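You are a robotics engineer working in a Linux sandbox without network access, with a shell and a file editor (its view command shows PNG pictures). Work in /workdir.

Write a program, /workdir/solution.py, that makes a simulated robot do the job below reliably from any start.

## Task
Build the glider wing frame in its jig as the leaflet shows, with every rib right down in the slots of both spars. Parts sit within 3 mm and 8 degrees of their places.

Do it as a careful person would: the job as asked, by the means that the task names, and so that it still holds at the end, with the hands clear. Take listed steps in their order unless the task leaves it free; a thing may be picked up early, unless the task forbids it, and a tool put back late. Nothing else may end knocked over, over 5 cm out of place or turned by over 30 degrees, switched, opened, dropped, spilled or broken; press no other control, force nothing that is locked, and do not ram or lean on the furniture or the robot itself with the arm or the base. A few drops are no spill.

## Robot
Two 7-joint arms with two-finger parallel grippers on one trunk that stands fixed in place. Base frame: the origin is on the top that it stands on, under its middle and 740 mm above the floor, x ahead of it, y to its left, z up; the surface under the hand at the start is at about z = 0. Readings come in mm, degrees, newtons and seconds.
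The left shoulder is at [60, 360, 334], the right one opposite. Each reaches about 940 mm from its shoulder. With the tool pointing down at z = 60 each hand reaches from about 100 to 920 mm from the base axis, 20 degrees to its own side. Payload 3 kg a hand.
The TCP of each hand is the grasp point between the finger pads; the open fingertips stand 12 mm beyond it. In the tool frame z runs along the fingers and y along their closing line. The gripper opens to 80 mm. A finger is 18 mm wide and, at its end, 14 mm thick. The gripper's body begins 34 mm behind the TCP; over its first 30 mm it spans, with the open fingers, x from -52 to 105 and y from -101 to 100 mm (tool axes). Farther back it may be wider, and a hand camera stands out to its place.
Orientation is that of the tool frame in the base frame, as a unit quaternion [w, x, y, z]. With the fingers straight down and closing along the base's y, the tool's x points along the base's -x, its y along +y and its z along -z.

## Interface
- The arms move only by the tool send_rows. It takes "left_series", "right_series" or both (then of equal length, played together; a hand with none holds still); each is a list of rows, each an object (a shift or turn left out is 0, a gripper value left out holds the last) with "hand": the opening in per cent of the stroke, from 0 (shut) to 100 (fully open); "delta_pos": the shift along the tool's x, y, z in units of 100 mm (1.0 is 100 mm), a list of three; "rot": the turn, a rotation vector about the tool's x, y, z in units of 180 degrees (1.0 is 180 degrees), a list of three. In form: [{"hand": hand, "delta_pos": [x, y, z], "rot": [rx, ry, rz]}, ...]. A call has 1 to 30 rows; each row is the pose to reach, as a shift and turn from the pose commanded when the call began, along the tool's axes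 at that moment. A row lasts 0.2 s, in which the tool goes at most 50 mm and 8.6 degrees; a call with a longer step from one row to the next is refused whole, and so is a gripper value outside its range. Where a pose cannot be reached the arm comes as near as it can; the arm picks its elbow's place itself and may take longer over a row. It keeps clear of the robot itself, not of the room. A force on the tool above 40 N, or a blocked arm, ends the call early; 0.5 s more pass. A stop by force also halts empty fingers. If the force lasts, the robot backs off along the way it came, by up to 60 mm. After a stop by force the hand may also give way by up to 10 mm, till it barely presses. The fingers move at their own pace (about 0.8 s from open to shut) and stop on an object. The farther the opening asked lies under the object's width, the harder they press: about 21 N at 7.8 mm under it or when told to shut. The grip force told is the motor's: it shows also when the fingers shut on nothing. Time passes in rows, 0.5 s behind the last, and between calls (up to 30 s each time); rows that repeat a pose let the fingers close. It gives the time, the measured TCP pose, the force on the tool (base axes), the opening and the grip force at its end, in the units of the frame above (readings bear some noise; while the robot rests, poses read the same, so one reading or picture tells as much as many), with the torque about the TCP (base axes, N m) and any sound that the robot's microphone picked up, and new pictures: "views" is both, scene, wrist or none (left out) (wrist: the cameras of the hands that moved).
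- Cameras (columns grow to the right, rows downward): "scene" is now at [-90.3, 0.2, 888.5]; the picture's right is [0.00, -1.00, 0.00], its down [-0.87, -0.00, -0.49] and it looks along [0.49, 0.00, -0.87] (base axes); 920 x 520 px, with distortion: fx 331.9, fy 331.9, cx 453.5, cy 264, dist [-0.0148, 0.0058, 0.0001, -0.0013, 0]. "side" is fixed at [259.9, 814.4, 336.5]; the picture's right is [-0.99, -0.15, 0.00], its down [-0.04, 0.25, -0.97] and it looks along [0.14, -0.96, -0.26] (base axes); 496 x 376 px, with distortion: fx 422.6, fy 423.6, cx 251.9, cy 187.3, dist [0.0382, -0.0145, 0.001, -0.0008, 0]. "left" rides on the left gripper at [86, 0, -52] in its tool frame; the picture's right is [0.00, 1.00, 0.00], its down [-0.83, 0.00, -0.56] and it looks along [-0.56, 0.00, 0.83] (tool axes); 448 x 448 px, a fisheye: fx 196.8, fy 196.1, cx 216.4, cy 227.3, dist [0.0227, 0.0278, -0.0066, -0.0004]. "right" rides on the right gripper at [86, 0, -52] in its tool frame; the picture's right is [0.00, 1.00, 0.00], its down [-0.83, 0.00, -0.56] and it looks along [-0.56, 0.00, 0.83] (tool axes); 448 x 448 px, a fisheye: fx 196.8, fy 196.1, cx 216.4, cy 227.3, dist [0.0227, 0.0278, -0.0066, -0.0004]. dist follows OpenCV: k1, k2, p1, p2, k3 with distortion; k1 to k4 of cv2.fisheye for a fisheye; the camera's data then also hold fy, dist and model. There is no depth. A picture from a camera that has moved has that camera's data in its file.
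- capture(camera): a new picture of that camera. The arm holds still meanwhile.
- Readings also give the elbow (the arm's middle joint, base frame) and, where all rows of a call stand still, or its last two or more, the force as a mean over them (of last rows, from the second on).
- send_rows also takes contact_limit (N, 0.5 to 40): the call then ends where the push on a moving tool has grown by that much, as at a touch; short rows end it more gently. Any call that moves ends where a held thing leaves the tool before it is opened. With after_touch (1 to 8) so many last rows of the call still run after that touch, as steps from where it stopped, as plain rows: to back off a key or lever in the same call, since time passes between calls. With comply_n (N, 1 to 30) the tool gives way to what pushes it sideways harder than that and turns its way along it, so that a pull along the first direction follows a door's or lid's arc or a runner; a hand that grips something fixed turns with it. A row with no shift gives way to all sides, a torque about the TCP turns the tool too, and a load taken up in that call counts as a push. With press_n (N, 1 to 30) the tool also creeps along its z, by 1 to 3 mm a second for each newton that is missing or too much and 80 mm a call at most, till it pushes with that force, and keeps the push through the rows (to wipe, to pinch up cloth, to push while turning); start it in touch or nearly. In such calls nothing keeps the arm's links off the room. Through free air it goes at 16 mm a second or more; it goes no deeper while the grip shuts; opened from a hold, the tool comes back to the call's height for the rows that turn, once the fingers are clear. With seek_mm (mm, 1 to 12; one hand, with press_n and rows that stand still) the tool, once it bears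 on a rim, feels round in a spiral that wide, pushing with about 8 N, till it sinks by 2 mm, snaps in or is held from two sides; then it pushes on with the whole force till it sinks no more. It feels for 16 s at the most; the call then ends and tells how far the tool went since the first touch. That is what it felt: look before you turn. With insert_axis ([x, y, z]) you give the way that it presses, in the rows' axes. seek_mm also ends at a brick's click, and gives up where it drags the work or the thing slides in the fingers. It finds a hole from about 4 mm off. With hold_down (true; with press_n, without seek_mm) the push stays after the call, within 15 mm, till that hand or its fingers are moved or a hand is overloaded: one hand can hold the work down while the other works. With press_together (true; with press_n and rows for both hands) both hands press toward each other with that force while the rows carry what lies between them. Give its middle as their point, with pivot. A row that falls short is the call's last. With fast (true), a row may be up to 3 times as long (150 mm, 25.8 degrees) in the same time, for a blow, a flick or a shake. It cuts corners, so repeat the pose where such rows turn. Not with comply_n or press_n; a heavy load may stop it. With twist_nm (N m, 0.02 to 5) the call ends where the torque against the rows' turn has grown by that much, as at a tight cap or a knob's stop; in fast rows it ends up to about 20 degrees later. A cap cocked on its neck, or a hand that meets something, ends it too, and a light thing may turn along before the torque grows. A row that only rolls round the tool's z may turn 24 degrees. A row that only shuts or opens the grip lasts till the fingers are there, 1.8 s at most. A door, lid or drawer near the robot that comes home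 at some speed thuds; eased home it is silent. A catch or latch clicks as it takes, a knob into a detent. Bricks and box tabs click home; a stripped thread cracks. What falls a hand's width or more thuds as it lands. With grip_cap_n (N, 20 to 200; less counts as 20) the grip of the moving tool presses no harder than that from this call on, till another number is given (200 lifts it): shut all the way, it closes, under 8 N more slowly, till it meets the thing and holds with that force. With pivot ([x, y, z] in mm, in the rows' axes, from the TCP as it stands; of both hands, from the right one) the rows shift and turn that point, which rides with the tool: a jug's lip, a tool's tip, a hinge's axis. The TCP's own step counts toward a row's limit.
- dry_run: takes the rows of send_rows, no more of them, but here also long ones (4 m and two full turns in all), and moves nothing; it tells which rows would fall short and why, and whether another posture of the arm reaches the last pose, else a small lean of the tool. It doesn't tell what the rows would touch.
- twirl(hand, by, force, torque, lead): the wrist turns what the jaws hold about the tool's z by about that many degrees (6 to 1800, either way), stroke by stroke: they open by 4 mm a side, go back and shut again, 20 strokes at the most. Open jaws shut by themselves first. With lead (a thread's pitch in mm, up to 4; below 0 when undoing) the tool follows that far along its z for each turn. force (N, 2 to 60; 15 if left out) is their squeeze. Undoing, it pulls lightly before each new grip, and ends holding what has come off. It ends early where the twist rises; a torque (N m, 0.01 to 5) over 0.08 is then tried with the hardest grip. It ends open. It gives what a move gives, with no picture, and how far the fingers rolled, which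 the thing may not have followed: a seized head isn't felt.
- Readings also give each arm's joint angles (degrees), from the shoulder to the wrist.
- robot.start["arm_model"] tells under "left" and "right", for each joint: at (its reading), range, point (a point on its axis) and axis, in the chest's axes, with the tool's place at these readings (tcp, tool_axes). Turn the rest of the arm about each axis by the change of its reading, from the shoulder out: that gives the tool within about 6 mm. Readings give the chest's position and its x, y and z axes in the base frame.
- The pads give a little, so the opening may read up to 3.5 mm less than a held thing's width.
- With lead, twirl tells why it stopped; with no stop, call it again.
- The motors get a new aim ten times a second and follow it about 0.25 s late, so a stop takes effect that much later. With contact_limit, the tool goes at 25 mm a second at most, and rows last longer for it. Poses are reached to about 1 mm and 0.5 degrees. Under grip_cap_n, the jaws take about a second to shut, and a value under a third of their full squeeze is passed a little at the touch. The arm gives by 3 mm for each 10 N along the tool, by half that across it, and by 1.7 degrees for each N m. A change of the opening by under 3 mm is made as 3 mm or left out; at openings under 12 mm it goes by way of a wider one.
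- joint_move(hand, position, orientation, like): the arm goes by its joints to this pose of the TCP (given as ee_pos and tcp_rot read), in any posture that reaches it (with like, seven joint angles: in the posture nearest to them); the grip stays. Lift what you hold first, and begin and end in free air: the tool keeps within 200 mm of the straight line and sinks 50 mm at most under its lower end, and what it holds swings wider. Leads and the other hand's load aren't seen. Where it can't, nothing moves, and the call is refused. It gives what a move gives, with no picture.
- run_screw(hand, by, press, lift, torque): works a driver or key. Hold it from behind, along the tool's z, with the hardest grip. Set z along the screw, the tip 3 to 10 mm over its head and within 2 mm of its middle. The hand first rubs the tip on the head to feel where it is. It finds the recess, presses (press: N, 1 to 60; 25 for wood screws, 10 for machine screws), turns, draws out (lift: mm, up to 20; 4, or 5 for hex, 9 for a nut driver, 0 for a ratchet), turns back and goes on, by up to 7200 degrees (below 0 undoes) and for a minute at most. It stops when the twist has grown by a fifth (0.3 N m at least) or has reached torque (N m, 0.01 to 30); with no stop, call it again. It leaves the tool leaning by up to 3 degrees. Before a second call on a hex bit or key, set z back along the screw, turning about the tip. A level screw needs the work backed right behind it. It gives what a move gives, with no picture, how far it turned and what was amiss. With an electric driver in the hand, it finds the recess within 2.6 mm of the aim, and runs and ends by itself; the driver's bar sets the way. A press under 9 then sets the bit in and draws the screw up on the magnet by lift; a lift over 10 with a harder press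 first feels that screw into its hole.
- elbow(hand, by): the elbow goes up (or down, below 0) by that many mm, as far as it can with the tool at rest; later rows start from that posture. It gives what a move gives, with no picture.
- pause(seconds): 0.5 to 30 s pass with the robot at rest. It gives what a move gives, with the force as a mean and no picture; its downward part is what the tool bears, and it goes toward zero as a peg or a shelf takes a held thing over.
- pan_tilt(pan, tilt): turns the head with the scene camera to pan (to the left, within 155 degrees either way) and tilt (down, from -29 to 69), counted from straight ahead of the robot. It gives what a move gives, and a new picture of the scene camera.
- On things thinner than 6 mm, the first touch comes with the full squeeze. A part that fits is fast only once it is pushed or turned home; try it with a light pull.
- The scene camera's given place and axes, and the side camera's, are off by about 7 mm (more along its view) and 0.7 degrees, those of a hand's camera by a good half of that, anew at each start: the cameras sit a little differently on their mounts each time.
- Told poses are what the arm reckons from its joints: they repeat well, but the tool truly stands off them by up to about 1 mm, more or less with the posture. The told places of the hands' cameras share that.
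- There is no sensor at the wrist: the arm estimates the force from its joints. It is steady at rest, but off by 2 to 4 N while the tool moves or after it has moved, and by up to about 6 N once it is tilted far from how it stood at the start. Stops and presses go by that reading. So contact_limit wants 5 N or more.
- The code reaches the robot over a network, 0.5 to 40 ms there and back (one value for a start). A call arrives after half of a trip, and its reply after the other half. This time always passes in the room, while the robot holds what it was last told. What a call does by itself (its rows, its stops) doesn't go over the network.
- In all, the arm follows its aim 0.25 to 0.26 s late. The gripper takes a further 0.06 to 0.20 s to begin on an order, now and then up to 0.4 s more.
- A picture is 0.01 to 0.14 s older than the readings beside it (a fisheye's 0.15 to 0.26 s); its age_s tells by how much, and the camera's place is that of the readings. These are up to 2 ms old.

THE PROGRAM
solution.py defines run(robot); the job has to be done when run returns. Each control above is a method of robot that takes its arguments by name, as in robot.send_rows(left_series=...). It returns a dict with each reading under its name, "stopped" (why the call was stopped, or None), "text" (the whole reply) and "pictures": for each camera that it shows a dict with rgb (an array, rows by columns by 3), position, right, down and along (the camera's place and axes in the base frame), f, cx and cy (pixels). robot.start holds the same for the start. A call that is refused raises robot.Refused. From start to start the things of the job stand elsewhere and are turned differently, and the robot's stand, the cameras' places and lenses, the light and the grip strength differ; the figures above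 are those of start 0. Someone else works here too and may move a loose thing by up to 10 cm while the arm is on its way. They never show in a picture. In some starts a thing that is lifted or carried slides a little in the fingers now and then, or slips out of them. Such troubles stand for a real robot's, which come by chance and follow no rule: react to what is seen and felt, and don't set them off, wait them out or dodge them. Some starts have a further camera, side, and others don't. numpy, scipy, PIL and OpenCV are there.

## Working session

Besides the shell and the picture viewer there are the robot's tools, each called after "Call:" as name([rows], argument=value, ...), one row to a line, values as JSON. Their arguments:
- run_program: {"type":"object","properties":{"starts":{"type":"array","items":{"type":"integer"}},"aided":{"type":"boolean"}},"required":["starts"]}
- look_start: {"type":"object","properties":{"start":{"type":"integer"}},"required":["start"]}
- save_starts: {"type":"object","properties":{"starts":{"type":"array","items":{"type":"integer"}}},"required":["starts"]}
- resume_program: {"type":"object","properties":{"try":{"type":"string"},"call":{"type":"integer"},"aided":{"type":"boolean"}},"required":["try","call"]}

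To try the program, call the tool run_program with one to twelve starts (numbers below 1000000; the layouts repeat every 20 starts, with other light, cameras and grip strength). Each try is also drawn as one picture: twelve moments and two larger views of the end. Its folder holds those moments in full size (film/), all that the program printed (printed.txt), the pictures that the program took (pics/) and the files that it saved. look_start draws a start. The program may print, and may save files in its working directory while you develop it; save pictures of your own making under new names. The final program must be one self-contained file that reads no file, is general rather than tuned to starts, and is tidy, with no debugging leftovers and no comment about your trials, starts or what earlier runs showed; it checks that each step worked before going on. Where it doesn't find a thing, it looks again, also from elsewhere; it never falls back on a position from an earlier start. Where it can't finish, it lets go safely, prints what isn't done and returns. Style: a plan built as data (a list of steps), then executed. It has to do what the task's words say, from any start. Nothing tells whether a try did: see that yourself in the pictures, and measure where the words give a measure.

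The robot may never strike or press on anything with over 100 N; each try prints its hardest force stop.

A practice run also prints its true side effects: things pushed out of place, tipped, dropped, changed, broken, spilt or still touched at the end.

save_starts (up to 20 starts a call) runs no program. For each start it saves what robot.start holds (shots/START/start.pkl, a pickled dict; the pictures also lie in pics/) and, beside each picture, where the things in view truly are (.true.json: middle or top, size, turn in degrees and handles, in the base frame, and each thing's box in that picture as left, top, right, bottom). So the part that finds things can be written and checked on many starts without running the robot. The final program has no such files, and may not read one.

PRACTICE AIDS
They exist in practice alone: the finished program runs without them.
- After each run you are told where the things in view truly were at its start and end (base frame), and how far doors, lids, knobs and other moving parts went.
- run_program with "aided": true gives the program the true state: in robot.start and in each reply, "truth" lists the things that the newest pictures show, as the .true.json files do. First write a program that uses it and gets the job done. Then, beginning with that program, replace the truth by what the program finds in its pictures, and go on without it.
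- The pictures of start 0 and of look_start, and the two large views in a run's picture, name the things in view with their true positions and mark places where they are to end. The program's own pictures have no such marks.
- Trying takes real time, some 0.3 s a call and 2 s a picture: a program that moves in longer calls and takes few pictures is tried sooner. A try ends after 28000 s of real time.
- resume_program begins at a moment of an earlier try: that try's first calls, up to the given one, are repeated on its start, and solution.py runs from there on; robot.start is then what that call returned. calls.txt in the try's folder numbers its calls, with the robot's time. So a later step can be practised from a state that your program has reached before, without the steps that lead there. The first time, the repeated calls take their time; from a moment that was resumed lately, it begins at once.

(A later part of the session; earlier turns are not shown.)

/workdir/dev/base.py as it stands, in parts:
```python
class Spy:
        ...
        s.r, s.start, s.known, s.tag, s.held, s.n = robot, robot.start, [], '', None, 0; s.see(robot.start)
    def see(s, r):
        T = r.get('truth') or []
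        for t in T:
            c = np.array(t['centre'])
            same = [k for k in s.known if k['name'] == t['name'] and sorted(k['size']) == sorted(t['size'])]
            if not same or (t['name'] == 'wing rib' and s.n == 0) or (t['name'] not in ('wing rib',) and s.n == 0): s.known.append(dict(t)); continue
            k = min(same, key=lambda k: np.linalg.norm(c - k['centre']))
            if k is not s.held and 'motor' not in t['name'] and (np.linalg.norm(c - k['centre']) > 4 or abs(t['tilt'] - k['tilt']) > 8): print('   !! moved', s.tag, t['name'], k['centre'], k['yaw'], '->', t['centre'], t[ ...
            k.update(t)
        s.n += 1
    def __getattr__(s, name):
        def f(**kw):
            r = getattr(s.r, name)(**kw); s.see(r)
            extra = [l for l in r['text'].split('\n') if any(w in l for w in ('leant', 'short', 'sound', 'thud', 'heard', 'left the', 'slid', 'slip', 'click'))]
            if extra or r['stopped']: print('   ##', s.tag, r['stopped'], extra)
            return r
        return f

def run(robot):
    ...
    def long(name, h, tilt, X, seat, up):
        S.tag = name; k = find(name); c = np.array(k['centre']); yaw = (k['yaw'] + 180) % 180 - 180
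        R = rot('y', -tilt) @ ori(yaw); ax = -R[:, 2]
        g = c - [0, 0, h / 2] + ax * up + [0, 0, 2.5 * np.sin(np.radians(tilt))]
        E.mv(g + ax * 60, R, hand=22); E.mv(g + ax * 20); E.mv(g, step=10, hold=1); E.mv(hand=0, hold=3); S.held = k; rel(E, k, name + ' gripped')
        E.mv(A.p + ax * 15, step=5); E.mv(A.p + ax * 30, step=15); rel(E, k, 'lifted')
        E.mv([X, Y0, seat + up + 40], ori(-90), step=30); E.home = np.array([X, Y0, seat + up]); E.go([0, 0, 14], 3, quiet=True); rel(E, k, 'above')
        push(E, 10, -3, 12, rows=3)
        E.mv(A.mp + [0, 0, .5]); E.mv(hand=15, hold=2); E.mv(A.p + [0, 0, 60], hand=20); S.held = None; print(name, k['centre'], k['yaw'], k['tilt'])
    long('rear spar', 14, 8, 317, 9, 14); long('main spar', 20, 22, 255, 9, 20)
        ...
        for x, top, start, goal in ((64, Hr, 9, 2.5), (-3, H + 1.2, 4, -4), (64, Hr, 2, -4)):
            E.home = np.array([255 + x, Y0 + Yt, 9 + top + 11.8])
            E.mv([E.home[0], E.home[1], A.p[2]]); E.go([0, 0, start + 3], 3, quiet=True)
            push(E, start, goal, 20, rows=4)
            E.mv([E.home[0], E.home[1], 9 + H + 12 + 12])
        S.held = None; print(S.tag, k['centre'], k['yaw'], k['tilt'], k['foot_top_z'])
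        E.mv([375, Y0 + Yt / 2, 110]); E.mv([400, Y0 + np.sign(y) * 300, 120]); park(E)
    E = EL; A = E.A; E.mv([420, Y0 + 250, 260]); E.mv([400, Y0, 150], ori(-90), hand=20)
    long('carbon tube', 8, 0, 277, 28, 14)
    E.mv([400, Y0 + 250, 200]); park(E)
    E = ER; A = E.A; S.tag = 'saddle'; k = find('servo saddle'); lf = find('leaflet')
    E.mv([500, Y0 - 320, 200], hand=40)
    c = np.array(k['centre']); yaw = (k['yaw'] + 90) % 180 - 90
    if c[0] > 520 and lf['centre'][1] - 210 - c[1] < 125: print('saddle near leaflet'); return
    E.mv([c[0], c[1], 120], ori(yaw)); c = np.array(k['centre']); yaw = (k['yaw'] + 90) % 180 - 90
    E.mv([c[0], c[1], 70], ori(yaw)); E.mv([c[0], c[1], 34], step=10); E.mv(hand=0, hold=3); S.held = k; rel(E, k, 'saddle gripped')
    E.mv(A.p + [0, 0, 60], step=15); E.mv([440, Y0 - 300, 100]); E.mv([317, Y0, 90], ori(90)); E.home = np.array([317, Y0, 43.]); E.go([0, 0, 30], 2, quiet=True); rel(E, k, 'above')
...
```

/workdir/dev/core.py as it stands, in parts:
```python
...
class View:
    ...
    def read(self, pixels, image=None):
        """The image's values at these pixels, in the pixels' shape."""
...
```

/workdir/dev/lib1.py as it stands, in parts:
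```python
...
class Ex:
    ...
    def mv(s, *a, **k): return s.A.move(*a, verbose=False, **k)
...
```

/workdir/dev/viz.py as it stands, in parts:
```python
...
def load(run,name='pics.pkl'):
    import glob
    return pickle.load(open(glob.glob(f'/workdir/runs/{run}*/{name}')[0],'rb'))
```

```bash
cd /workdir && grep -v 'moved.*wing rib' runs/026_start1/printed.txt | cut -c1-230 | tail -40; ls runs/026_start1 runs/026_start1/film; cat dev/viz.py dev/vz.py dev/cal0.py
```

```text
    lifted rel [ 36.  -0. -16.] -90.0 0 gap 5.5
    above rel [126. 346.   8.] -90.0 0 gap 5.5
   push 17.9/1 16.5/5 15.0/8 13.4/9 9.7/10 5.6/7
   push 9.4/0 6.7/2 5.9/7 2.9/8
   push 4.5/2 1.9/4 1.1/8 0.9/16 0.8/23
   push 2.6/2 2.4/8 0.8/11 0.7/17 0.7/24
rib 255 [381.0, 200.0, 72.0] -90.0 0 [58.0, 87.0]
    rib -255 gripped rel [ 36.   0. -15.] -90.0 0 gap 5.5
    lifted rel [ 36.   0. -15.] -90.0 0 gap 5.5
    above rel [ 37.  -0. -13.] -90.0 4 gap 5.5
   push 18.7/0 17.5/5 16.0/10 13.6/14 11.5/15 6.1/12
   push 9.7/1 7.3/2 6.4/7 4.9/11 3.8/15 2.6/15
   push 4.1/1 1.7/3 1.4/14 1.2/19 1.1/24
   push 2.8/3 2.5/8 2.4/16 1.4/21
rib -255 [291.0, 35.0, 24.0] -90.0 3 [9.0, 39.0]
    rib 345 gripped rel [ 32.  -0. -15.] -90.0 0 gap 5.5
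    lifted rel [ 32.  -0. -16.] -90.0 0 gap 5.5
    above rel [124. 495.  11.] -90.0 0 gap 5.5
   push 18.0/2 17.3/6 15.3/9 14.2/13 10.0/10 9.1/14 5.1/12
   push 9.7/1 6.7/2 3.5/4 3.2/4
   push 4.6/2 2.2/5 0.6/7 0.4/13 0.3/20 0.3/26
   push 2.5/3 1.0/7 0.9/13 0.8/17 0.6/24
rib 345 [377.0, 290.0, 73.0] -90.0 0 [59.0, 86.0]
    rib -300 gripped rel [ 32.   0. -16.] -90.0 1 gap 5.5
    lifted rel [ 31.   0. -17.] -90.0 1 gap 5.5
    above rel [  34. -300.  -41.] -90.0 3 gap 5.5
   push 18.0/0 17.3/7 16.0/10 14.1/13 11.6/15 9.5/15 5.8/14
   push 9.4/2 7.1/5 4.1/5 3.8/8 3.6/12 3.3/15 2.9/16
   push 3.7/1 1.8/3 1.6/11 1.5/15 1.4/24
   push 3.6/2 3.2/9 2.6/16 1.6/19 1.6/27
rib -300 [287.0, -205.0, 23.0] -90.0 2 [9.0, 36.0]
   ## carbon tube stopped in row 1 (left hand): the force on the tool passed its limit at 51 N (the readings are from after the stop); the commanded pose is now the measured one []
    carbon tube gripped rel [  2.   1. -16.] -90.0 0 gap 0.0
    lifted rel [  3.   1. -61.] -90.0 0 gap 0.0
    above rel [154. -13. -52.] -90.0 0 gap 0.0
   push 9.6/1 6.6/1 3.4/1 0.5/2 -2.5/2
   !! moved carbon tube main spar [254.0, -55.0, 19.0] -90.0 -> [249.0, -55.0, 22.0] -93.0 2
   !! moved carbon tube rear spar [317.0, -55.0, 16.0] -90.0 -> [311.0, -58.0, 19.0] -93.0 1
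carbon tube [431.0, -68.0, 4.0] -90.0 0
saddle near leaflet
runs/026_start1:
calls.txt
film
film.png
pics
printed.txt
solution.py

runs/026_start1/film:
00_0s.png
01_18s.png
02_40s.png
03_68s.png
04_89s.png
05_113s.png
06_140s.png
07_176s.png
08_217s.png
09_284s.png
10_350s.png
11_418s.png
import sys; sys.path.insert(0,'/workdir/dev')
from lib0 import *
from PIL import Image
def top(cam,x0,x1,y0,y1,z,s=4,grid=10,gain=1.0):
    """x up, y left"""
    im=ortho(cam,(x1,y1,z),(0,-1,0),(-1,0,0),y1-y0,x1-x0,s)
    im=np.clip(im*gain,0,255).astype(np.uint8)
    for x in range(int(np.ceil(x0/grid))*grid,int(x1)+1,grid):
        v=int(round((x1-x)*s)); cv2.line(im,(0,v),(8,v),(255,255,0),1); cv2.putText(im,str(x),(10,v+4),0,0.35,(255,255,0),1)
    for y in range(int(np.ceil(y0/grid))*grid,int(y1)+1,grid):
        u=int(round((y1-y)*s)); cv2.line(im,(u,0),(u,8),(255,255,0),1); cv2.putText(im,str(y),(u-14,20),0,0.35,(255,255,0),1)
    return im
def plane(cam,axis,val,a0,a1,z0,z1,s=5,grid=10,gain=1.0):
    """vertical plane; axis 0: x=val, horizontal y (left=+); axis 1: y=val, horizontal x"""
    if axis==0: im=ortho(cam,(val,a1,z1),(0,-1,0),(0,0,-1),a1-a0,z1-z0,s); U=lambda a:(a1-a)*s
    else: im=ortho(cam,(a0,val,z1),(1,0,0),(0,0,-1),a1-a0,z1-z0,s); U=lambda a:(a-a0)*s
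    im=np.clip(im*gain,0,255).astype(np.uint8)
    for z in range(int(np.ceil(z0/5))*5,int(z1)+1,5):
        v=int(round((z1-z)*s)); cv2.line(im,(0,v),(8,v),(255,255,0),1); cv2.putText(im,str(z),(10,v+4),0,0.35,(255,255,0),1)
    for a in range(int(np.ceil(a0/grid))*grid,int(a1)+1,grid):
        u=int(round(U(a))); cv2.line(im,(u,0),(u,8),(255,255,0),1); cv2.putText(im,str(a),(u-14,20),0,0.35,(255,255,0),1)
    return im
def up(cam,k=2,gain=1.0,flip=True):
    im=cam['rgb'][::-1,::-1] if flip else cam['rgb']
    return np.clip(cv2.resize(im,None,fx=k,fy=k,interpolation=cv2.INTER_CUBIC)*gain,0,255).astype(np.uint8)
def grid(rows):
    rs=[]
    for r in rows:
        h=max(i.shape[0] for i in r); rs.append(np.hstack([np.pad(i,((0,h-i.shape[0]),(0,2),(0,0))) for i in r]))
    w=max(r.shape[1] for r in rs)
    return np.vstack([np.pad(r,((0,2),(0,w-r.shape[1]),(0,0))) for r in rs])
def save(rows,name='z.png'): Image.fromarray(grid(rows)).save('/workdir/'+name)
def load(run,name='pics.pkl'):
    import glob
    return pickle.load(open(glob.glob(f'/workdir/runs/{run}*/{name}')[0],'rb'))
import pickle, sys, time
from viz import load, save, up
import cal0
from core import *
np.set_printoptions(suppress=True,linewidth=170,precision=2)
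he={s:pickle.load(open(f'/workdir/dev/he0{s}.pkl','rb')) for s in('left','right')}
def V(c,side,gap):
    c2=cal0.adj(c,he[side]); c2['position']=c2['position']-dict(left=[.13,1.1,.72],right=[-1.95,.8,-.2])[side]
    v=View(c2); v.hand=(hand_shape(gap),Pose(c['tcp'],c['R'])); return v
def draw(v,items,k=3,gain=1.3,crop=None):
    im=np.clip(cv2.resize(v.rgb,None,fx=k,fy=k,interpolation=cv2.INTER_CUBIC)*gain,0,255).astype(np.uint8)
    for i,(sh,po) in enumerate(items):
        idx,rim=seen_edges(sh,po,v,items[:i]+items[i+1:])
        for (u,w),r in zip((v.project(po(sh.points[idx]))+.5)*k-.5,rim): cv2.circle(im,(int(u*16),int(w*16)),16,(255,0,255) if r else (0,255,255),-1,cv2.LINE_AA,4)
    if crop: im=im[crop[0]*k:crop[1]*k,crop[2]*k:crop[3]*k]
    return im[::-1,::-1] if v.fisheye else im
MS,RS=spar_shape(20),spar_shape(14); RIB={'o':rib_shape(200,31),'w':rib_shape(180,29),'b':rib_shape(160,27)}
if __name__=='__main__':
    p7=load('007'); p6=load('006')
    v=V(p7['rib30'],'left',6)
    items=[(MS,Pose((255,-55,9),turn(Z,90))),(RS,Pose((317,-55,9),turn(Z,90))),(RIB['o'],Pose((254.5,-25,34)))]
    for i in range(3):
        t=time.time(); po,sh=refine(*items[i],[v],items[:i]+items[i+1:],[2,2,2,2,2,2] if i==2 else [2,2,0,0,0,1]); print(items[i][1].to(po),sh,time.time()-t); items[i]=(items[i][0],po)
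    v2=V(p6['ribside'],'left',80); it2=[(RIB['w'],Pose((335,200,8))),(RIB['o'],Pose((335,245,8)))]
    save([[draw(v,items,3,1.1,(30,380,0,448))],[draw(v2,it2,4,1.1,(190,330,50,380))]])
from viz import *
from scipy.optimize import least_squares
from scipy.ndimage import gaussian_filter1d
def adj(cam,he):
    c=dict(cam); A=np.array([cam['right'],cam['down'],cam['along']]).T
    c['position']=np.asarray(cam['position'])+A@he[:3]
    A=A@Rot.from_rotvec(np.radians(he[3:6])).as_matrix()
    c['right'],c['down'],c['along']=A.T
    return c
def samp(cam,P):
    m=project(cam,P).astype(np.float32)
    return cv2.remap(cam['rgb'].astype(np.float32),m[...,0],m[...,1],cv2.INTER_LINEAR),m
def ridge(cam,P,N,reach):
    s=0.25; o=np.arange(-reach-5,reach+5.01,s)
    Q=P[:,None]+N[:,None]*o[None,:,None]
    T=np.cross(N,[0,0,1.])
    I=np.mean([samp(cam,Q+T[:,None]*t)[0] for t in(-1.5,0,1.5)],0)
    I=gaussian_filter1d(I,2.5,axis=1); k=int(4/s)
    a=I[:,k:-k]-I[:,:-2*k]; b=I[:,k:-k]-I[:,2*k:]
    r=np.sqrt(np.maximum((a*b).sum(-1),0))
    j=np.clip(r.argmax(1),1,r.shape[1]-2); i=np.arange(len(P))
    d=(r[i,j-1]-r[i,j+1])/(2*(r[i,j-1]-2*r[i,j]+r[i,j+1])-1e-9)
    off=o[k+j]+np.clip(d,-1,1)*s
    uv=project(cam,P+N*off[:,None])
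    ok=(r[i,j]>12)&(np.hypot(uv[:,0]-cam['cx'],uv[:,1]-cam['cy'])<215)&(uv[:,1]<345)&~((uv[:,1]>280)&((uv[:,0]<150)|(uv[:,0]>280)))
    return uv,ok
def lines(g):
    P=[];N=[];K=[]
    for k,(y,c) in enumerate(zip(g[1:7],(160,180,200,200,180,160))):
        for x in np.arange(-.3*c+5,.7*c-4,5):
            if min(abs(x),abs(x-62))>6: P.append((x,y,0));N.append((0,1,0));K.append(k+1)
    for k,x in ((-1,0),(0,g[0])):
        for y in np.arange(-165,166,5):
            if abs((y+360)%60-30)>6 and abs(abs(y)-120)>16 and abs(y)<160: P.append((x,y,0));N.append((1,0,0));K.append(k)
    return np.array(P,float),np.array(N,float),np.array(K)
def calib(cams,he,J,g,free_g=True):
    for reach in(8,3,2):
        P,N,K=lines(g); Rj=rot('z',J[3]); obs=[]
        for c in cams:
            uv,ok=ridge(adj(c,he),P@Rj.T+J[:3],N@Rj.T,reach); obs.append((uv[ok],N[ok],K[ok]))
        def res(x,split=False):
            he,J,gg=x[:6],x[6:10],x[10:]; Rj=rot('z',J[3]); out=[]
            for c,(uv,N,K) in zip(cams,obs):
                c=adj(c,he); W=hit(c,uv,2,J[2]); Q=(W-J[:3])@Rj
                e=(Q*N).sum(1)-np.where(K<0,0,gg[K])
                out.append(e*np.linalg.norm(project(c,W+N@Rj.T*.5)-uv,axis=1)*2)
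            if split: return out
            return np.concatenate(out+[[(gg[1:].sum())*10],(gg-g)*(0 if free_g else 100)])
        x=least_squares(res,np.r_[he,J,g],loss='cauchy',f_scale=reach/6).x
        he,J,g=x[:6],x[6:10],x[10:]
    print('he',he.round(2),'J',J.round(2),'g',g.round(2),[(len(e),np.median(abs(e)).round(2)) for e in res(x,True)])
    return he,J,g
if __name__=='__main__':
    p=load('005'); p4=load('004')
    g=np.array([62,-150,-90,-30,30,90,150.])
    cams=[p[f'calL{i}'] for i in range(5)]+[p[n] for n in('clampA','clampB','clampC')]+[p4[n] for n in('jigL','jigM','jigR')]
    he,J,g2=calib(cams,np.zeros(6),np.array([258,-55,12,0.]),g)
    he,J,g=calib(cams,he,J,g,False)
    pickle.dump(he,open('/workdir/dev/he0L.pkl','wb'))
    for c in cams: print((c['R'].T@(c['position']-c['tcp'])).round(2), np.degrees(Rot.from_matrix(c['R'].T@np.array([c['right'],c['down'],c['along']]).T).as_rotvec()).round(2))
```

```bash
cd /workdir && grep -h '##' runs/026_start*/printed.txt | cut -c1-250; python -c "
import json
for t in json.load(open('shots/1/pics/000_scene.true.json')): print(t)
" 2>/dev/null | cut -c1-330 || ls shots/1 shots/1/pics
```

```text
   ## carbon tube stopped in row 1 (left hand): the force on the tool passed its limit at 51 N (the readings are from after the stop); the commanded pose is now the measured one []
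   ## rib 255 stopped in row 4 (left hand): the force on the tool passed its limit at 40 N (the readings are from after the stop); the commanded pose is now the measured one []
   ## rib -300 stopped in row 2 (right hand): the force on the tool passed its limit at 51 N (the readings are from after the stop); the commanded pose is now the measured one []
time_s
things
```

```bash
cd /workdir && python -c "
import json
for t in json.load(open('shots/1/pics/000_scene.true.json'))['things']: print(t)
" | cut -c1-330; ls shots/1/pics; grep -v 'moved.*wing rib' runs/026_start3/printed.txt | cut -c1-200 | grep -B4 -A5 '##'
```

```text
{'name': 'main spar', 'centre': [521.0, -55.0, 20.0], 'size': [340.0, 5.0, 20.0], 'yaw': -90.0, 'tilt': 0, 'foot_top_z': [10.0, 30.0], 'box': [435, 225, 542, 238]}
{'name': 'rear spar', 'centre': [485.0, -55.0, 17.0], 'size': [340.0, 5.0, 14.0], 'yaw': -90.0, 'tilt': 0, 'foot_top_z': [10.0, 24.0], 'box': [434, 235, 542, 248]}
{'name': 'wing rib', 'centre': [367.0, 290.0, 22.0], 'size': [6.0, 160.0, 27.0], 'yaw': -90.0, 'tilt': 0, 'foot_top_z': [8.0, 35.0], 'box': [365, 244, 379, 290]}
{'name': 'wing rib', 'centre': [375.0, 245.0, 24.0], 'size': [6.0, 200.0, 31.0], 'yaw': -90.0, 'tilt': 0, 'foot_top_z': [8.0, 39.0], 'box': [379, 238, 394, 294]}
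{'name': 'wing rib', 'centre': [371.0, 200.0, 23.0], 'size': [6.0, 180.0, 29.0], 'yaw': -90.0, 'tilt': 0, 'foot_top_z': [8.0, 37.0], 'box': [395, 243, 407, 294]}
{'name': 'wing rib', 'centre': [371.0, -310.0, 23.0], 'size': [6.0, 180.0, 29.0], 'yaw': -90.0, 'tilt': 0, 'foot_top_z': [8.0, 37.0], 'box': [568, 257, 577, 310]}
{'name': 'wing rib', 'centre': [367.0, -355.0, 22.0], 'size': [6.0, 160.0, 27.0], 'yaw': -90.0, 'tilt': 0, 'foot_top_z': [8.0, 35.0], 'box': [582, 262, 593, 310]}
{'name': 'wing rib', 'centre': [375.0, -400.0, 24.0], 'size': [6.0, 200.0, 31.0], 'yaw': -90.0, 'tilt': 0, 'foot_top_z': [8.0, 39.0], 'box': [596, 255, 609, 315]}
{'name': 'carbon tube', 'centre': [430.0, -68.0, 4.0], 'size': [340.0, 8.0, 8.0], 'yaw': -90.0, 'tilt': 0, 'foot_top_z': [0.0, 8.0], 'box': [436, 253, 546, 266]}
{'name': 'servo saddle', 'centre': [642.0, -339.0, 20.0], 'size': [52.0, 40.0, 40.0], 'yaw': 123.0, 'tilt': 0, 'foot_top_z': [0.0, 40.0], 'box': [563, 203, 583, 220]}
{'name': 'leaflet', 'centre': [650.0, -47.0, 133.0], 'size': [420.0, 193.0, 265.0], 'yaw': -91.0, 'tilt': 0, 'foot_top_z': [0.0, 265.0], 'box': [422, 123, 562, 233]}
{'name': 'balsa carton', 'centre': [500.0, 420.0, 30.0], 'size': [400.0, 110.0, 60.0], 'yaw': 0.0, 'tilt': 0, 'foot_top_z': [0.0, 60.0], 'box': [300, 170, 372, 285]}
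{'name': 'film carton', 'centre': [500.0, -530.0, 30.0], 'size': [400.0, 110.0, 60.0], 'yaw': 180.0, 'tilt': 0, 'foot_top_z': [0.0, 60.0], 'box': [610, 192, 669, 314]}
000_left.json
000_left.png
000_left.true.json
000_right.json
000_right.png
000_right.true.json
000_scene.json
000_scene.png
000_scene.true.json
000_side.json
000_side.png
000_side.true.json
    above rel [127. 345.  10.] -90.0 0 gap 5.8
   push 18.5/2 17.4/5 15.5/8 13.0/11 10.6/12 9.4/16 6.6/13 3.9/12
   push 9.4/-0 6.6/1 4.4/3 2.4/4
   push 3.4/-2 3.2/3 1.6/6 0.6/12 0.5/20 0.5/28
   ## rib 255 stopped in row 4 (left hand): the force on the tool passed its limit at 40 N (the readings are from after the stop); the commanded pose is now the measured one []
   push 1.8/-1 0.7/-1 0.8/9 0.7/16 0.6/22
rib 255 [381.0, 200.0, 73.0] -90.0 0 [58.0, 87.0]
    rib -255 gripped rel [ 36.   0. -16.] -90.0 0 gap 5.8
    lifted rel [ 36.  -0. -16.] -90.0 0 gap 5.8
    above rel [ 37.   0. -14.] -90.0 3 gap 5.8
--
   push 10.0/-0 7.9/2 5.7/5 4.1/6 3.1/6
   !! moved rib -300 main spar [256.0, -55.0, 24.0] -90.0 -> [256.0, -55.0, 19.0] -90.0 5
   push 4.8/1 4.4/8 3.9/12 3.7/20
   !! moved rib -300 main spar [256.0, -54.0, 23.0] -90.0 -> [255.0, -55.0, 19.0] -90.0 4
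   ## rib -300 stopped in row 2 (right hand): the force on the tool passed its limit at 51 N (the readings are from after the stop); the commanded pose is now the measured one []
   push 4.0/4 3.1/7 3.0/16 1.0/2 0.6/26
rib -300 [287.0, -205.0, 23.0] -90.0 1 [9.0, 37.0]
    carbon tube gripped rel [ -0.   0. -10.] -90.0 0 gap 7.0
    lifted rel [  0.   0. -10.] -90.0 0 gap 7.0
    above rel [  0.   0. -11.] -90.0 0 gap 7.0
```

View /workdir/runs/026_start1/film.png

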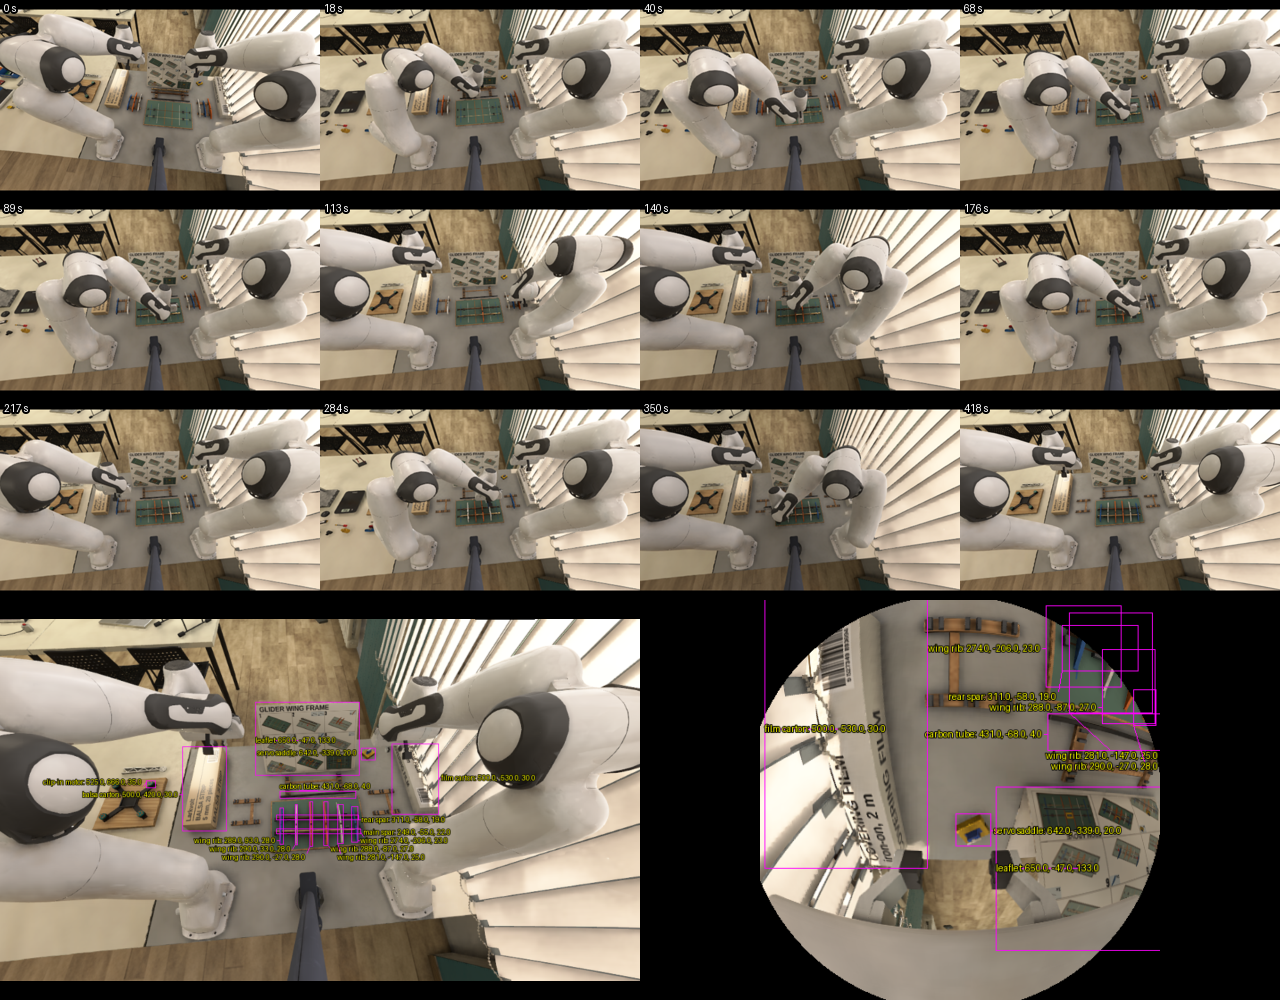

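```bash
cd /workdir && python - <<'E'
s=open('dev/base.py').read()
old=s[s.index("    def see(s, r):"):s.index("    def __getattr__")]
new='''    def see(s, r):
        from scipy.optimize import linear_sum_assignment as lsa
        T = [t for t in (r.get('truth') or []) if any(w in t['name'] for w in ('spar', 'rib', 'tube', 'saddle', 'leaflet', 'carton'))]
        if T and s.known:
            C = np.array([[np.linalg.norm(np.array(t['centre']) - k['centre']) + (1e5 if k['name'] != t['name'] else 0) + 20 * abs(max(k['size']) - max(t['size'])) for k in s.known] for t in T])
            pairs = {i: j for i, j in zip(*lsa(C)) if C[i, j] < 1e4}
        else: pairs = {}
        for i, t in enumerate(T):
            if i not in pairs: s.known.append(dict(t)); continue
            k = s.known[pairs[i]]; c = np.array(t['centre'])
            if k is not s.held and (np.linalg.norm(c - k['centre']) > 6 or abs(t['tilt'] - k['tilt']) > 10): print('   !! moved', s.tag, r.get('t'), t['name'], k['centre'], k['yaw'], '->', t['centre'], t['yaw'], t['tilt'])
            k.update(t)
        s.n += 1
'''
s=s.replace(old,new)
s=s.replace("E.mv(g + ax * 60, R, hand=22);","E.mv(g + ax * 60, R, hand=22 if h > 8 else 14);")
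s=s.replace("E.mv(A.p + ax * 15, step=5);","\n        if A.gap < 2: print('   EMPTY'); S.held = None; E.mv(A.p + ax * 60, hand=20); return\n        E.mv(A.p + ax * 15, step=5);").replace("        \n        if A.gap < 2","        if A.gap < 2")
s=s.replace("E.mv(A.mp + [0, 0, .5]); E.mv(hand=15, hold=2)","E.mv(A.mp + [0, 0, .5]); E.mv(hand=13, hold=2)")
s=s.replace("long('carbon tube', 8, 0, 277, 28, 14)","long('carbon tube', 8, 0, 277, 28, 15)")
open('dev/base.py','w').write(s)
E
cat dev/lib0.py dev/core.py dev/lib1.py dev/base.py > solution.py && python -c "import solution" && sed -n '/def long/,/long(.rear/p' dev/base.py
```

```text
    def long(name, h, tilt, X, seat, up):
        S.tag = name; k = find(name); c = np.array(k['centre']); yaw = (k['yaw'] + 180) % 180 - 180
        R = rot('y', -tilt) @ ori(yaw); ax = -R[:, 2]
        g = c - [0, 0, h / 2] + ax * up + [0, 0, 2.5 * np.sin(np.radians(tilt))]
        E.mv(g + ax * 60, R, hand=22 if h > 8 else 14); E.mv(g + ax * 20); E.mv(g, step=10, hold=1); E.mv(hand=0, hold=3); S.held = k; rel(E, k, name + ' gripped')
        if A.gap < 2: print('   EMPTY'); S.held = None; E.mv(A.p + ax * 60, hand=20); return
        E.mv(A.p + ax * 15, step=5); E.mv(A.p + ax * 30, step=15); rel(E, k, 'lifted')
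        E.mv([X, Y0, seat + up + 40], ori(-90), step=30); E.home = np.array([X, Y0, seat + up]); E.go([0, 0, 14], 3, quiet=True); rel(E, k, 'above')
        push(E, 10, -3, 12, rows=3)
        E.mv(A.mp + [0, 0, .5]); E.mv(hand=13, hold=2); E.mv(A.p + [0, 0, 60], hand=20); S.held = None; print(name, k['centre'], k['yaw'], k['tilt'])
    long('rear spar', 14, 8, 317, 9, 14); long('main spar', 20, 22, 255, 9, 20)
```

Call:
run_program(starts=[4,5,6,7,8,9,10,11,12,13,14,15], aided=true)

```text
start 4: the program ran to its end; ended at 428 s after 342 calls; force stops 0; side effects: none; picture: runs/027_start4/film.png
truly, at the start (base frame, mm): main spar middle [521.0, -55.0, 20.0], turned -90.0 degrees; rear spar middle [485.0, -55.0, 17.0], turned -90.0 degrees; wing rib middle [367.0, 290.0, 22.0], turned -90.0 degrees; wing rib middle [375.0, 245.0, 24.0], turned -90.0 degrees; wing rib middle [371.0, 200.0, 23.0], turned -90.0 degrees; wing rib middle [371.0, -310.0, 23.0], turned -90.0 degrees; wing rib middle [367.0, -355.0, 22.0], turned -90.0 degrees; wing rib middle [375.0, -400.0, 24.0], turned -90.0 degrees; carbon tube middle [449.0, -55.0, 14.0], turned -90.0 degrees; servo saddle middle [674.0, -320.0, 20.0], turned 94.0 degrees; leaflet middle [645.0, -64.0, 133.0], turned -88.0 degrees; balsa carton middle [500.0, 420.0, 30.0], turned 0.0 degrees
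truly, at the end (base frame, mm): main spar middle [255.0, -55.0, 19.0], turned -90.0 degrees; rear spar middle [317.0, -55.0, 16.0], turned -90.0 degrees; wing rib middle [287.0, -205.0, 23.0], turned -90.0 degrees; wing rib middle [295.0, -85.0, 25.0], turned -90.0 degrees; wing rib middle [291.0, -145.0, 25.0], turned -90.0 degrees; wing rib middle [291.0, 35.0, 24.0], turned -90.0 degrees; wing rib middle [287.0, 94.0, 23.0], turned -90.0 degrees; wing rib middle [295.0, -25.0, 25.0], turned -91.0 degrees; carbon tube middle [277.0, -56.0, 33.0], turned -90.0 degrees; servo saddle middle [674.0, -320.0, 20.0], turned 94.0 degrees; film carton middle [500.0, -530.0, 30.0], turned -180.0 degrees; balsa carton middle [500.0, 420.0, 30.0], turned 0.0 degrees; leaflet middle [645.0, -64.0, 133.0], turned -88.0 degrees; clip-in motor middle [524.0, 666.0, 35.0], turned -90.0 degrees
 5.5
    lifted rel [ 40.  -0. -15.] -90.0 0 gap 5.5
    above rel [ 41.  -0. -12.] -90.0 3 gap 5.5
   push 18.5/1 18.2/6 15.3/6 10.8/2 9.1/5 4.4/2
   push 9.2/1 6.4/0 3.8/2 3.0/6
   push 3.9/2 2.5/5 0.8/8 0.7/15 0.5/23
   push 2.4/0 0.6/4 0.4/11 0.4/18 0.4/26
rib 300 [295.0, -85.0, 25.0] -90.0 0 [9.0, 40.0]
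    rib -345 gripped rel [ 40.   0. -14.] -90.0 0 gap 5.5
    lifted rel [ 39.  -0. -14.] -90.0 0 gap 5.5
    above rel [ 40.   0. -12.] -90.0 3 gap 5.5
   push 17.9/1 16.6/5 14.5/8 12.2/9 9.8/10 6.8/10 5.1/10
   push 8.8/1 6.3/1 2.9/0
   push 3.4/0 1.5/1 1.2/9 0.2/15 0.2/24
   push 1.8/1 0.5/4 0.3/13 0.2/21
rib -345 [295.0, -26.0, 25.0] -90.0 0 [9.0, 40.0]
    rib 255 gripped rel [ 36.  -1. -15.] -90.0 0 gap 5.5
    lifted rel [ 36.  -0. -16.] -90.0 0 gap 5.5
    above rel [ 36.   0. -13.] -90.0 4 gap 5.5
   push 17.8/0 17.8/4 15.1/8 13.6/11 11.1/12 9.9/15 9.5/22 (9.4) (9.5) (9.5) 9.4/23 (9.3) (3.7)
   push 8.6/-0 6.9/1 3.0/2
   push 4.4/-2 2.0/2 1.8/8 0.4/12 0.3/18 0.3/24
   push 2.6/1 0.7/6 0.6/10 0.6/17 0.5/24
rib 255 [291.0, -144.0, 24.0] -90.0 0 [9.0, 38.0]
    rib -255 gripped rel [ 36.   0. -15.] -90.0 0 gap 5.5
    lifted rel [ 36.   0. -15.] -90.0 0 gap 5.5
    above rel [ 37.  -0. -13.] -90.0 3 gap 5.5
   push 17.9/1 16.5/6 15.4/8 13.1/11 9.6/10 5.6/7
   push 9.1/3 6.2/4 3.8/4 3.0/5
   push 4.4/2 3.6/9 1.3/7 1.1/16 0.9/25
   push 3.0/4 2.5/11 0.5/13 0.1/18 0.1/26
rib -255 [291.0, 35.0, 24.0] -90.0 2 [9.0, 38.0]
    rib 345 gripped rel [ 32.  -0. -16.] -90.0 0 gap 5.5
    lifted rel [ 32.   0. -16.] -90.0 0 gap 5.5
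    above rel [ 33.  -0. -14.] -90.0 4 gap 5.5
   push 18.1/-0 16.9/2 14.7/4 13.3/7 10.8/9 9.0/11 8.7/18 (8.6) (8.5) (8.5) 3.1/12
   push 9.6/-0 6.3/-0 3.4/-0 2.3/1
   push 5.1/-1 1.0/0 0.5/5 0.4/10 0.4/17 0.4/23
   push 2.2/1 0.8/5 0.7/12 0.7/16 0.6/22
rib 345 [287.0, -204.0, 23.0] -90.0 1 [9.0, 36.0]
    rib -300 gripped rel [ 32.  -0. -16.] -90.0 1 gap 5.5
    lifted rel [ 32.  -0. -17.] -90.0 1 gap 5.5
    above rel [ 33.   1. -15.] -90.0 3 gap 5.5
   push 17.9/1 16.4/4 14.4/6 12.5/8 9.5/8 5.8/8
   push 9.4/2 7.7/4 5.6/8 3.4/9 1.5/8
   push 4.1/0 1.1/0 0.6/5 0.2/12 0.1/20 -0.2/26
   push 2.0/-0 0.5/5 0.4/10 0.3/17 0.2/24
rib -300 [287.0, 94.0, 23.0] -90.0 0 [9.0, 36.0]
    carbon tube gripped rel [  0.  -0. -11.] -90.0 0 gap 6.7
    lifted rel [  0.  -0. -10.] -90.0 0 gap 6.7
    above rel [ -0.  -0. -11.] -90.0 0 gap 6.7
   push 9.6/-1 7.1/0 3.9/1 1.0/0 0.6/8 0.5/17
carbon tube [277.0, -56.0, 33.0] -90.0 1
saddle near leaflet

start 5: the program ran to its end; ended at 431 s after 350 calls; force stops 0; side effects: none; picture: runs/027_start5/film.png
truly, at the start (base frame, mm): main spar middle [521.0, -55.0, 20.0], turned -90.0 degrees; rear spar middle [485.0, -55.0, 17.0], turned -90.0 degrees; wing rib middle [367.0, 290.0, 22.0], turned -90.0 degrees; wing rib middle [375.0, 245.0, 24.0], turned -90.0 degrees; wing rib middle [371.0, 200.0, 23.0], turned -90.0 degrees; wing rib middle [371.0, -310.0, 23.0], turned -90.0 degrees; wing rib middle [367.0, -355.0, 22.0], turned -90.0 degrees; wing rib middle [375.0, -400.0, 24.0], turned -90.0 degrees; carbon tube middle [449.0, -55.0, 14.0], turned -90.0 degrees; servo saddle middle [674.0, -343.0, 20.0], turned -62.0 degrees; leaflet middle [642.0, -67.0, 133.0], turned -89.0 degrees; balsa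 carton middle [500.0, 420.0, 30.0], turned 0.0 degrees; film carton middle [500.0, -530.0, 30.0], turned -180.0 degrees
truly, at the end (base frame, mm): main spar middle [256.0, -55.0, 19.0], turned -90.0 degrees; rear spar middle [317.0, -55.0, 16.0], turned -90.0 degrees; wing rib middle [287.0, -205.0, 24.0], turned -90.0 degrees; wing rib middle [295.0, -85.0, 25.0], turned -90.0 degrees; wing rib middle [291.0, -145.0, 24.0], turned -90.0 degrees; wing rib middle [291.0, 35.0, 25.0], turned -90.0 degrees; wing rib middle [287.0, 94.0, 23.0], turned -90.0 degrees; wing rib middle [295.0, -25.0, 25.0], turned -90.0 degrees; carbon tube middle [278.0, -56.0, 34.0], turned -90.0 degrees; servo saddle middle [674.0, -343.0, 20.0], turned -62.0 degrees; film carton middle [500.0, -530.0, 30.0], turned -180.0 degrees; balsa carton middle [500.0, 420.0, 30.0], turned 0.0 degrees; leaflet middle [642.0, -67.0, 133.0], turned -89.0 degrees; clip-in motor middle [524.0, 666.0, 35.0], turned -90.0 degrees
-90.0 4 gap 5.9
   push 18.5/1 16.6/5 13.7/5 11.3/6 9.3/8 8.5/14 3.0/8
   push 8.5/1 6.3/0 3.4/0 2.8/1
   push 4.0/1 2.2/4 0.2/6 0.0/14 0.0/22
   push 2.0/1 0.2/3 -0.1/12 -0.1/20 -0.1/27
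rib 300 [296.0, -84.0, 25.0] -90.0 0 [9.0, 40.0]
    rib -345 gripped rel [ 40.   0. -14.] -90.0 0 gap 5.9
    lifted rel [ 40.  -0. -15.] -90.0 0 gap 5.9
    above rel [ 40.   0. -13.] -90.0 3 gap 5.9
   push 18.2/1 15.5/5 13.2/6 10.1/4 7.5/5 5.5/5
   push 9.3/-1 6.7/-1 3.4/-2 2.2/-2
   push 4.7/1 1.7/3 0.7/8 0.6/18 0.5/26
   push 2.3/0 0.8/6 0.8/16 0.7/22
rib -345 [295.0, -26.0, 25.0] -90.0 1 [9.0, 40.0]
    rib 255 gripped rel [ 36.   0. -15.] -90.0 0 gap 5.6
    lifted rel [ 36.   0. -16.] -90.0 0 gap 5.6
    above rel [ 37.  -0. -14.] -90.0 3 gap 5.6
   push 18.5/4 18.0/6 15.3/7 12.2/7 9.6/8 9.1/15 2.6/8
   push 9.7/0 6.5/0 3.6/0 2.6/1
   push 4.4/0 0.5/2 0.0/6 0.0/12 -0.2/20 -0.3/24
   push 1.7/2 0.4/3 -0.2/11 -0.2/18 -0.2/24
rib 255 [291.0, -145.0, 24.0] -90.0 1 [9.0, 38.0]
    rib -255 gripped rel [ 36.   0. -15.] -90.0 0 gap 5.6
    lifted rel [ 36.   0. -15.] -90.0 0 gap 5.6
    above rel [ 38.  -0. -14.] -90.0 4 gap 5.6
   push 18.6/1 18.6/11 16.6/14 14.2/14 11.2/14 10.4/18 (10.3) (10.3) (10.3) 10.3/20 (10.3) (10.3) (10.3) 10.3/23 (9.9) (9.9) (9.8) 9.8/26
   push 12.9/10 9.7/11 7.6/13 7.4/19 6.8/27
   push 9.6/14 9.5/22
   push 7.3/13 6.4/17 6.3/26
rib -255 [292.0, 35.0, 30.0] -89.0 4 [9.0, 51.0]
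    rib 345 gripped rel [ 32.   0. -16.] -90.0 0 gap 5.6
    lifted rel [ 32.   0. -16.] -90.0 0 gap 5.6
    above rel [ 33.  -0. -15.] -90.0 3 gap 5.6
   push 18.7/1 18.3/6 18.1/14 14.5/14 13.0/17 10.0/14 9.5/19 (9.4) (9.4) (9.3) 9.2/21 (9.2) (9.1) (9.1) 9.0/23 (8.8) (2.2)
   push 9.0/-0 6.4/1 4.7/2 1.1/2
   push 4.2/-0 1.6/1 1.0/7 0.8/13 -0.2/16 -0.3/22
   push 1.7/1 0.2/4 0.3/11 0.1/16 0.0/22
rib 345 [287.0, -204.0, 23.0] -90.0 1 [9.0, 36.0]
    rib -300 gripped rel [ 32.   0. -16.] -90.0 1 gap 5.6
    lifted rel [ 32.   0. -17.] -90.0 1 gap 5.6
    above rel [ 34.  -0. -15.] -90.0 4 gap 5.6
   push 18.3/2 16.5/4 14.9/7 11.7/7 10.0/11 8.9/16 3.6/10
   push 9.2/2 7.1/4 5.0/4 3.6/6 1.9/8
   push 3.9/-1 2.3/3 1.1/6 0.7/15 0.7/24
   push 2.1/1 1.7/7 1.5/13 1.4/21
rib -300 [287.0, 94.0, 23.0] -90.0 1 [9.0, 36.0]
    carbon tube gripped rel [  1.  -0. -10.] -90.0 0 gap 7.0
    lifted rel [  0.  -1. -10.] -90.0 0 gap 7.0
    above rel [  0.  -1. -11.] -90.0 0 gap 7.0
   push 10.8/2 6.8/1 3.8/-1 2.0/2 1.5/8 1.2/16
carbon tube [278.0, -56.0, 34.0] -90.0 1
saddle near leaflet

start 6: the program ran to its end; ended at 435 s after 349 calls; force stops 1, the hardest at 40 N; side effects: none; picture: runs/027_start6/film.png
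truly, at the start (base frame, mm): main spar middle [521.0, -55.0, 20.0], turned -90.0 degrees; rear spar middle [485.0, -55.0, 17.0], turned -90.0 degrees; wing rib middle [367.0, 290.0, 22.0], turned -90.0 degrees; wing rib middle [375.0, 245.0, 24.0], turned -90.0 degrees; wing rib middle [371.0, 200.0, 23.0], turned -90.0 degrees; wing rib middle [371.0, -310.0, 23.0], turned -90.0 degrees; wing rib middle [367.0, -355.0, 22.0], turned -90.0 degrees; wing rib middle [375.0, -400.0, 24.0], turned -90.0 degrees; carbon tube middle [449.0, -55.0, 14.0], turned -90.0 degrees; servo saddle middle [548.0, -368.0, 20.0], turned 46.0 degrees; leaflet middle [652.0, -93.0, 133.0], turned -91.0 degrees; balsa carton middle [500.0, 420.0, 30.0], turned 0.0 degrees
truly, at the end (base frame, mm): main spar middle [255.0, -56.0, 19.0], turned -90.0 degrees; rear spar middle [317.0, -56.0, 16.0], turned -90.0 degrees; wing rib middle [287.0, -206.0, 23.0], turned -90.0 degrees; wing rib middle [295.0, -86.0, 25.0], turned -90.0 degrees; wing rib middle [291.0, -146.0, 24.0], turned -90.0 degrees; wing rib middle [291.0, 34.0, 24.0], turned -90.0 degrees; wing rib middle [287.0, 94.0, 23.0], turned -90.0 degrees; wing rib middle [295.0, -26.0, 25.0], turned -90.0 degrees; carbon tube middle [277.0, -56.0, 32.0], turned -90.0 degrees; servo saddle middle [548.0, -368.0, 20.0], turned 46.0 degrees; film carton middle [500.0, -530.0, 30.0], turned 180.0 degrees; balsa carton middle [500.0, 420.0, 30.0], turned 0.0 degrees; leaflet middle [652.0, -93.0, 133.0], turned -91.0 degrees; clip-in motor middle [525.0, 666.0, 35.0], turned -90.0 degrees
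r the stop); the commanded pose is now the measured one []
   push 4.4/-1 2.1/2 1.7/8 0.8/1 0.8/23
   push 2.2/0 0.9/6 0.9/13 0.9/20
rib 300 [295.0, -85.0, 25.0] -90.0 1 [9.0, 40.0]
    rib -345 gripped rel [ 40.   0. -14.] -90.0 0 gap 5.7
    lifted rel [ 40.  -0. -14.] -90.0 0 gap 5.7
    above rel [ 41.   0. -12.] -90.0 4 gap 5.7
   push 18.5/1 15.7/4 13.6/5 11.3/7 8.8/8 5.4/6
   push 9.6/1 6.8/0 4.8/4 2.9/6
   push 4.0/2 1.4/2 1.3/6 0.6/17 0.3/23
   push 1.8/0 0.5/3 0.4/13 0.3/20
rib -345 [294.0, -25.0, 25.0] -90.0 1 [9.0, 40.0]
    rib 255 gripped rel [ 36.   0. -15.] -90.0 0 gap 5.7
    lifted rel [ 36.  -0. -15.] -90.0 0 gap 5.7
    above rel [ 36.  -0. -13.] -90.0 4 gap 5.7
   push 18.6/-0 17.8/5 15.0/7 12.3/5 9.4/6 8.8/12 3.4/9
   push 9.8/-2 6.5/-1 3.5/1 2.4/2
   push 3.9/-1 3.1/4 0.8/6 0.7/11 0.4/18 0.4/24
   push 2.2/1 0.9/6 0.8/12 0.8/18 0.7/25
rib 255 [291.0, -144.0, 24.0] -90.0 0 [9.0, 38.0]
    rib -255 gripped rel [ 36.   0. -15.] -90.0 1 gap 5.7
    lifted rel [ 36.   0. -16.] -90.0 0 gap 5.7
    above rel [ 37.  -0. -14.] -90.0 3 gap 5.7
   push 18.0/1 16.9/6 14.7/9 13.5/10 10.1/11 5.4/6
   push 9.3/0 6.4/1 3.7/4 3.6/6 3.5/9 3.1/12
   push 4.4/2 1.8/4 1.3/11 1.2/18 1.1/26
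   push 3.0/2 2.7/9 1.1/12 0.6/18 0.4/25
rib -255 [291.0, 35.0, 24.0] -90.0 2 [9.0, 39.0]
    rib 345 gripped rel [ 32.   0. -15.] -90.0 0 gap 5.7
    lifted rel [ 32.  -0. -16.] -90.0 0 gap 5.7
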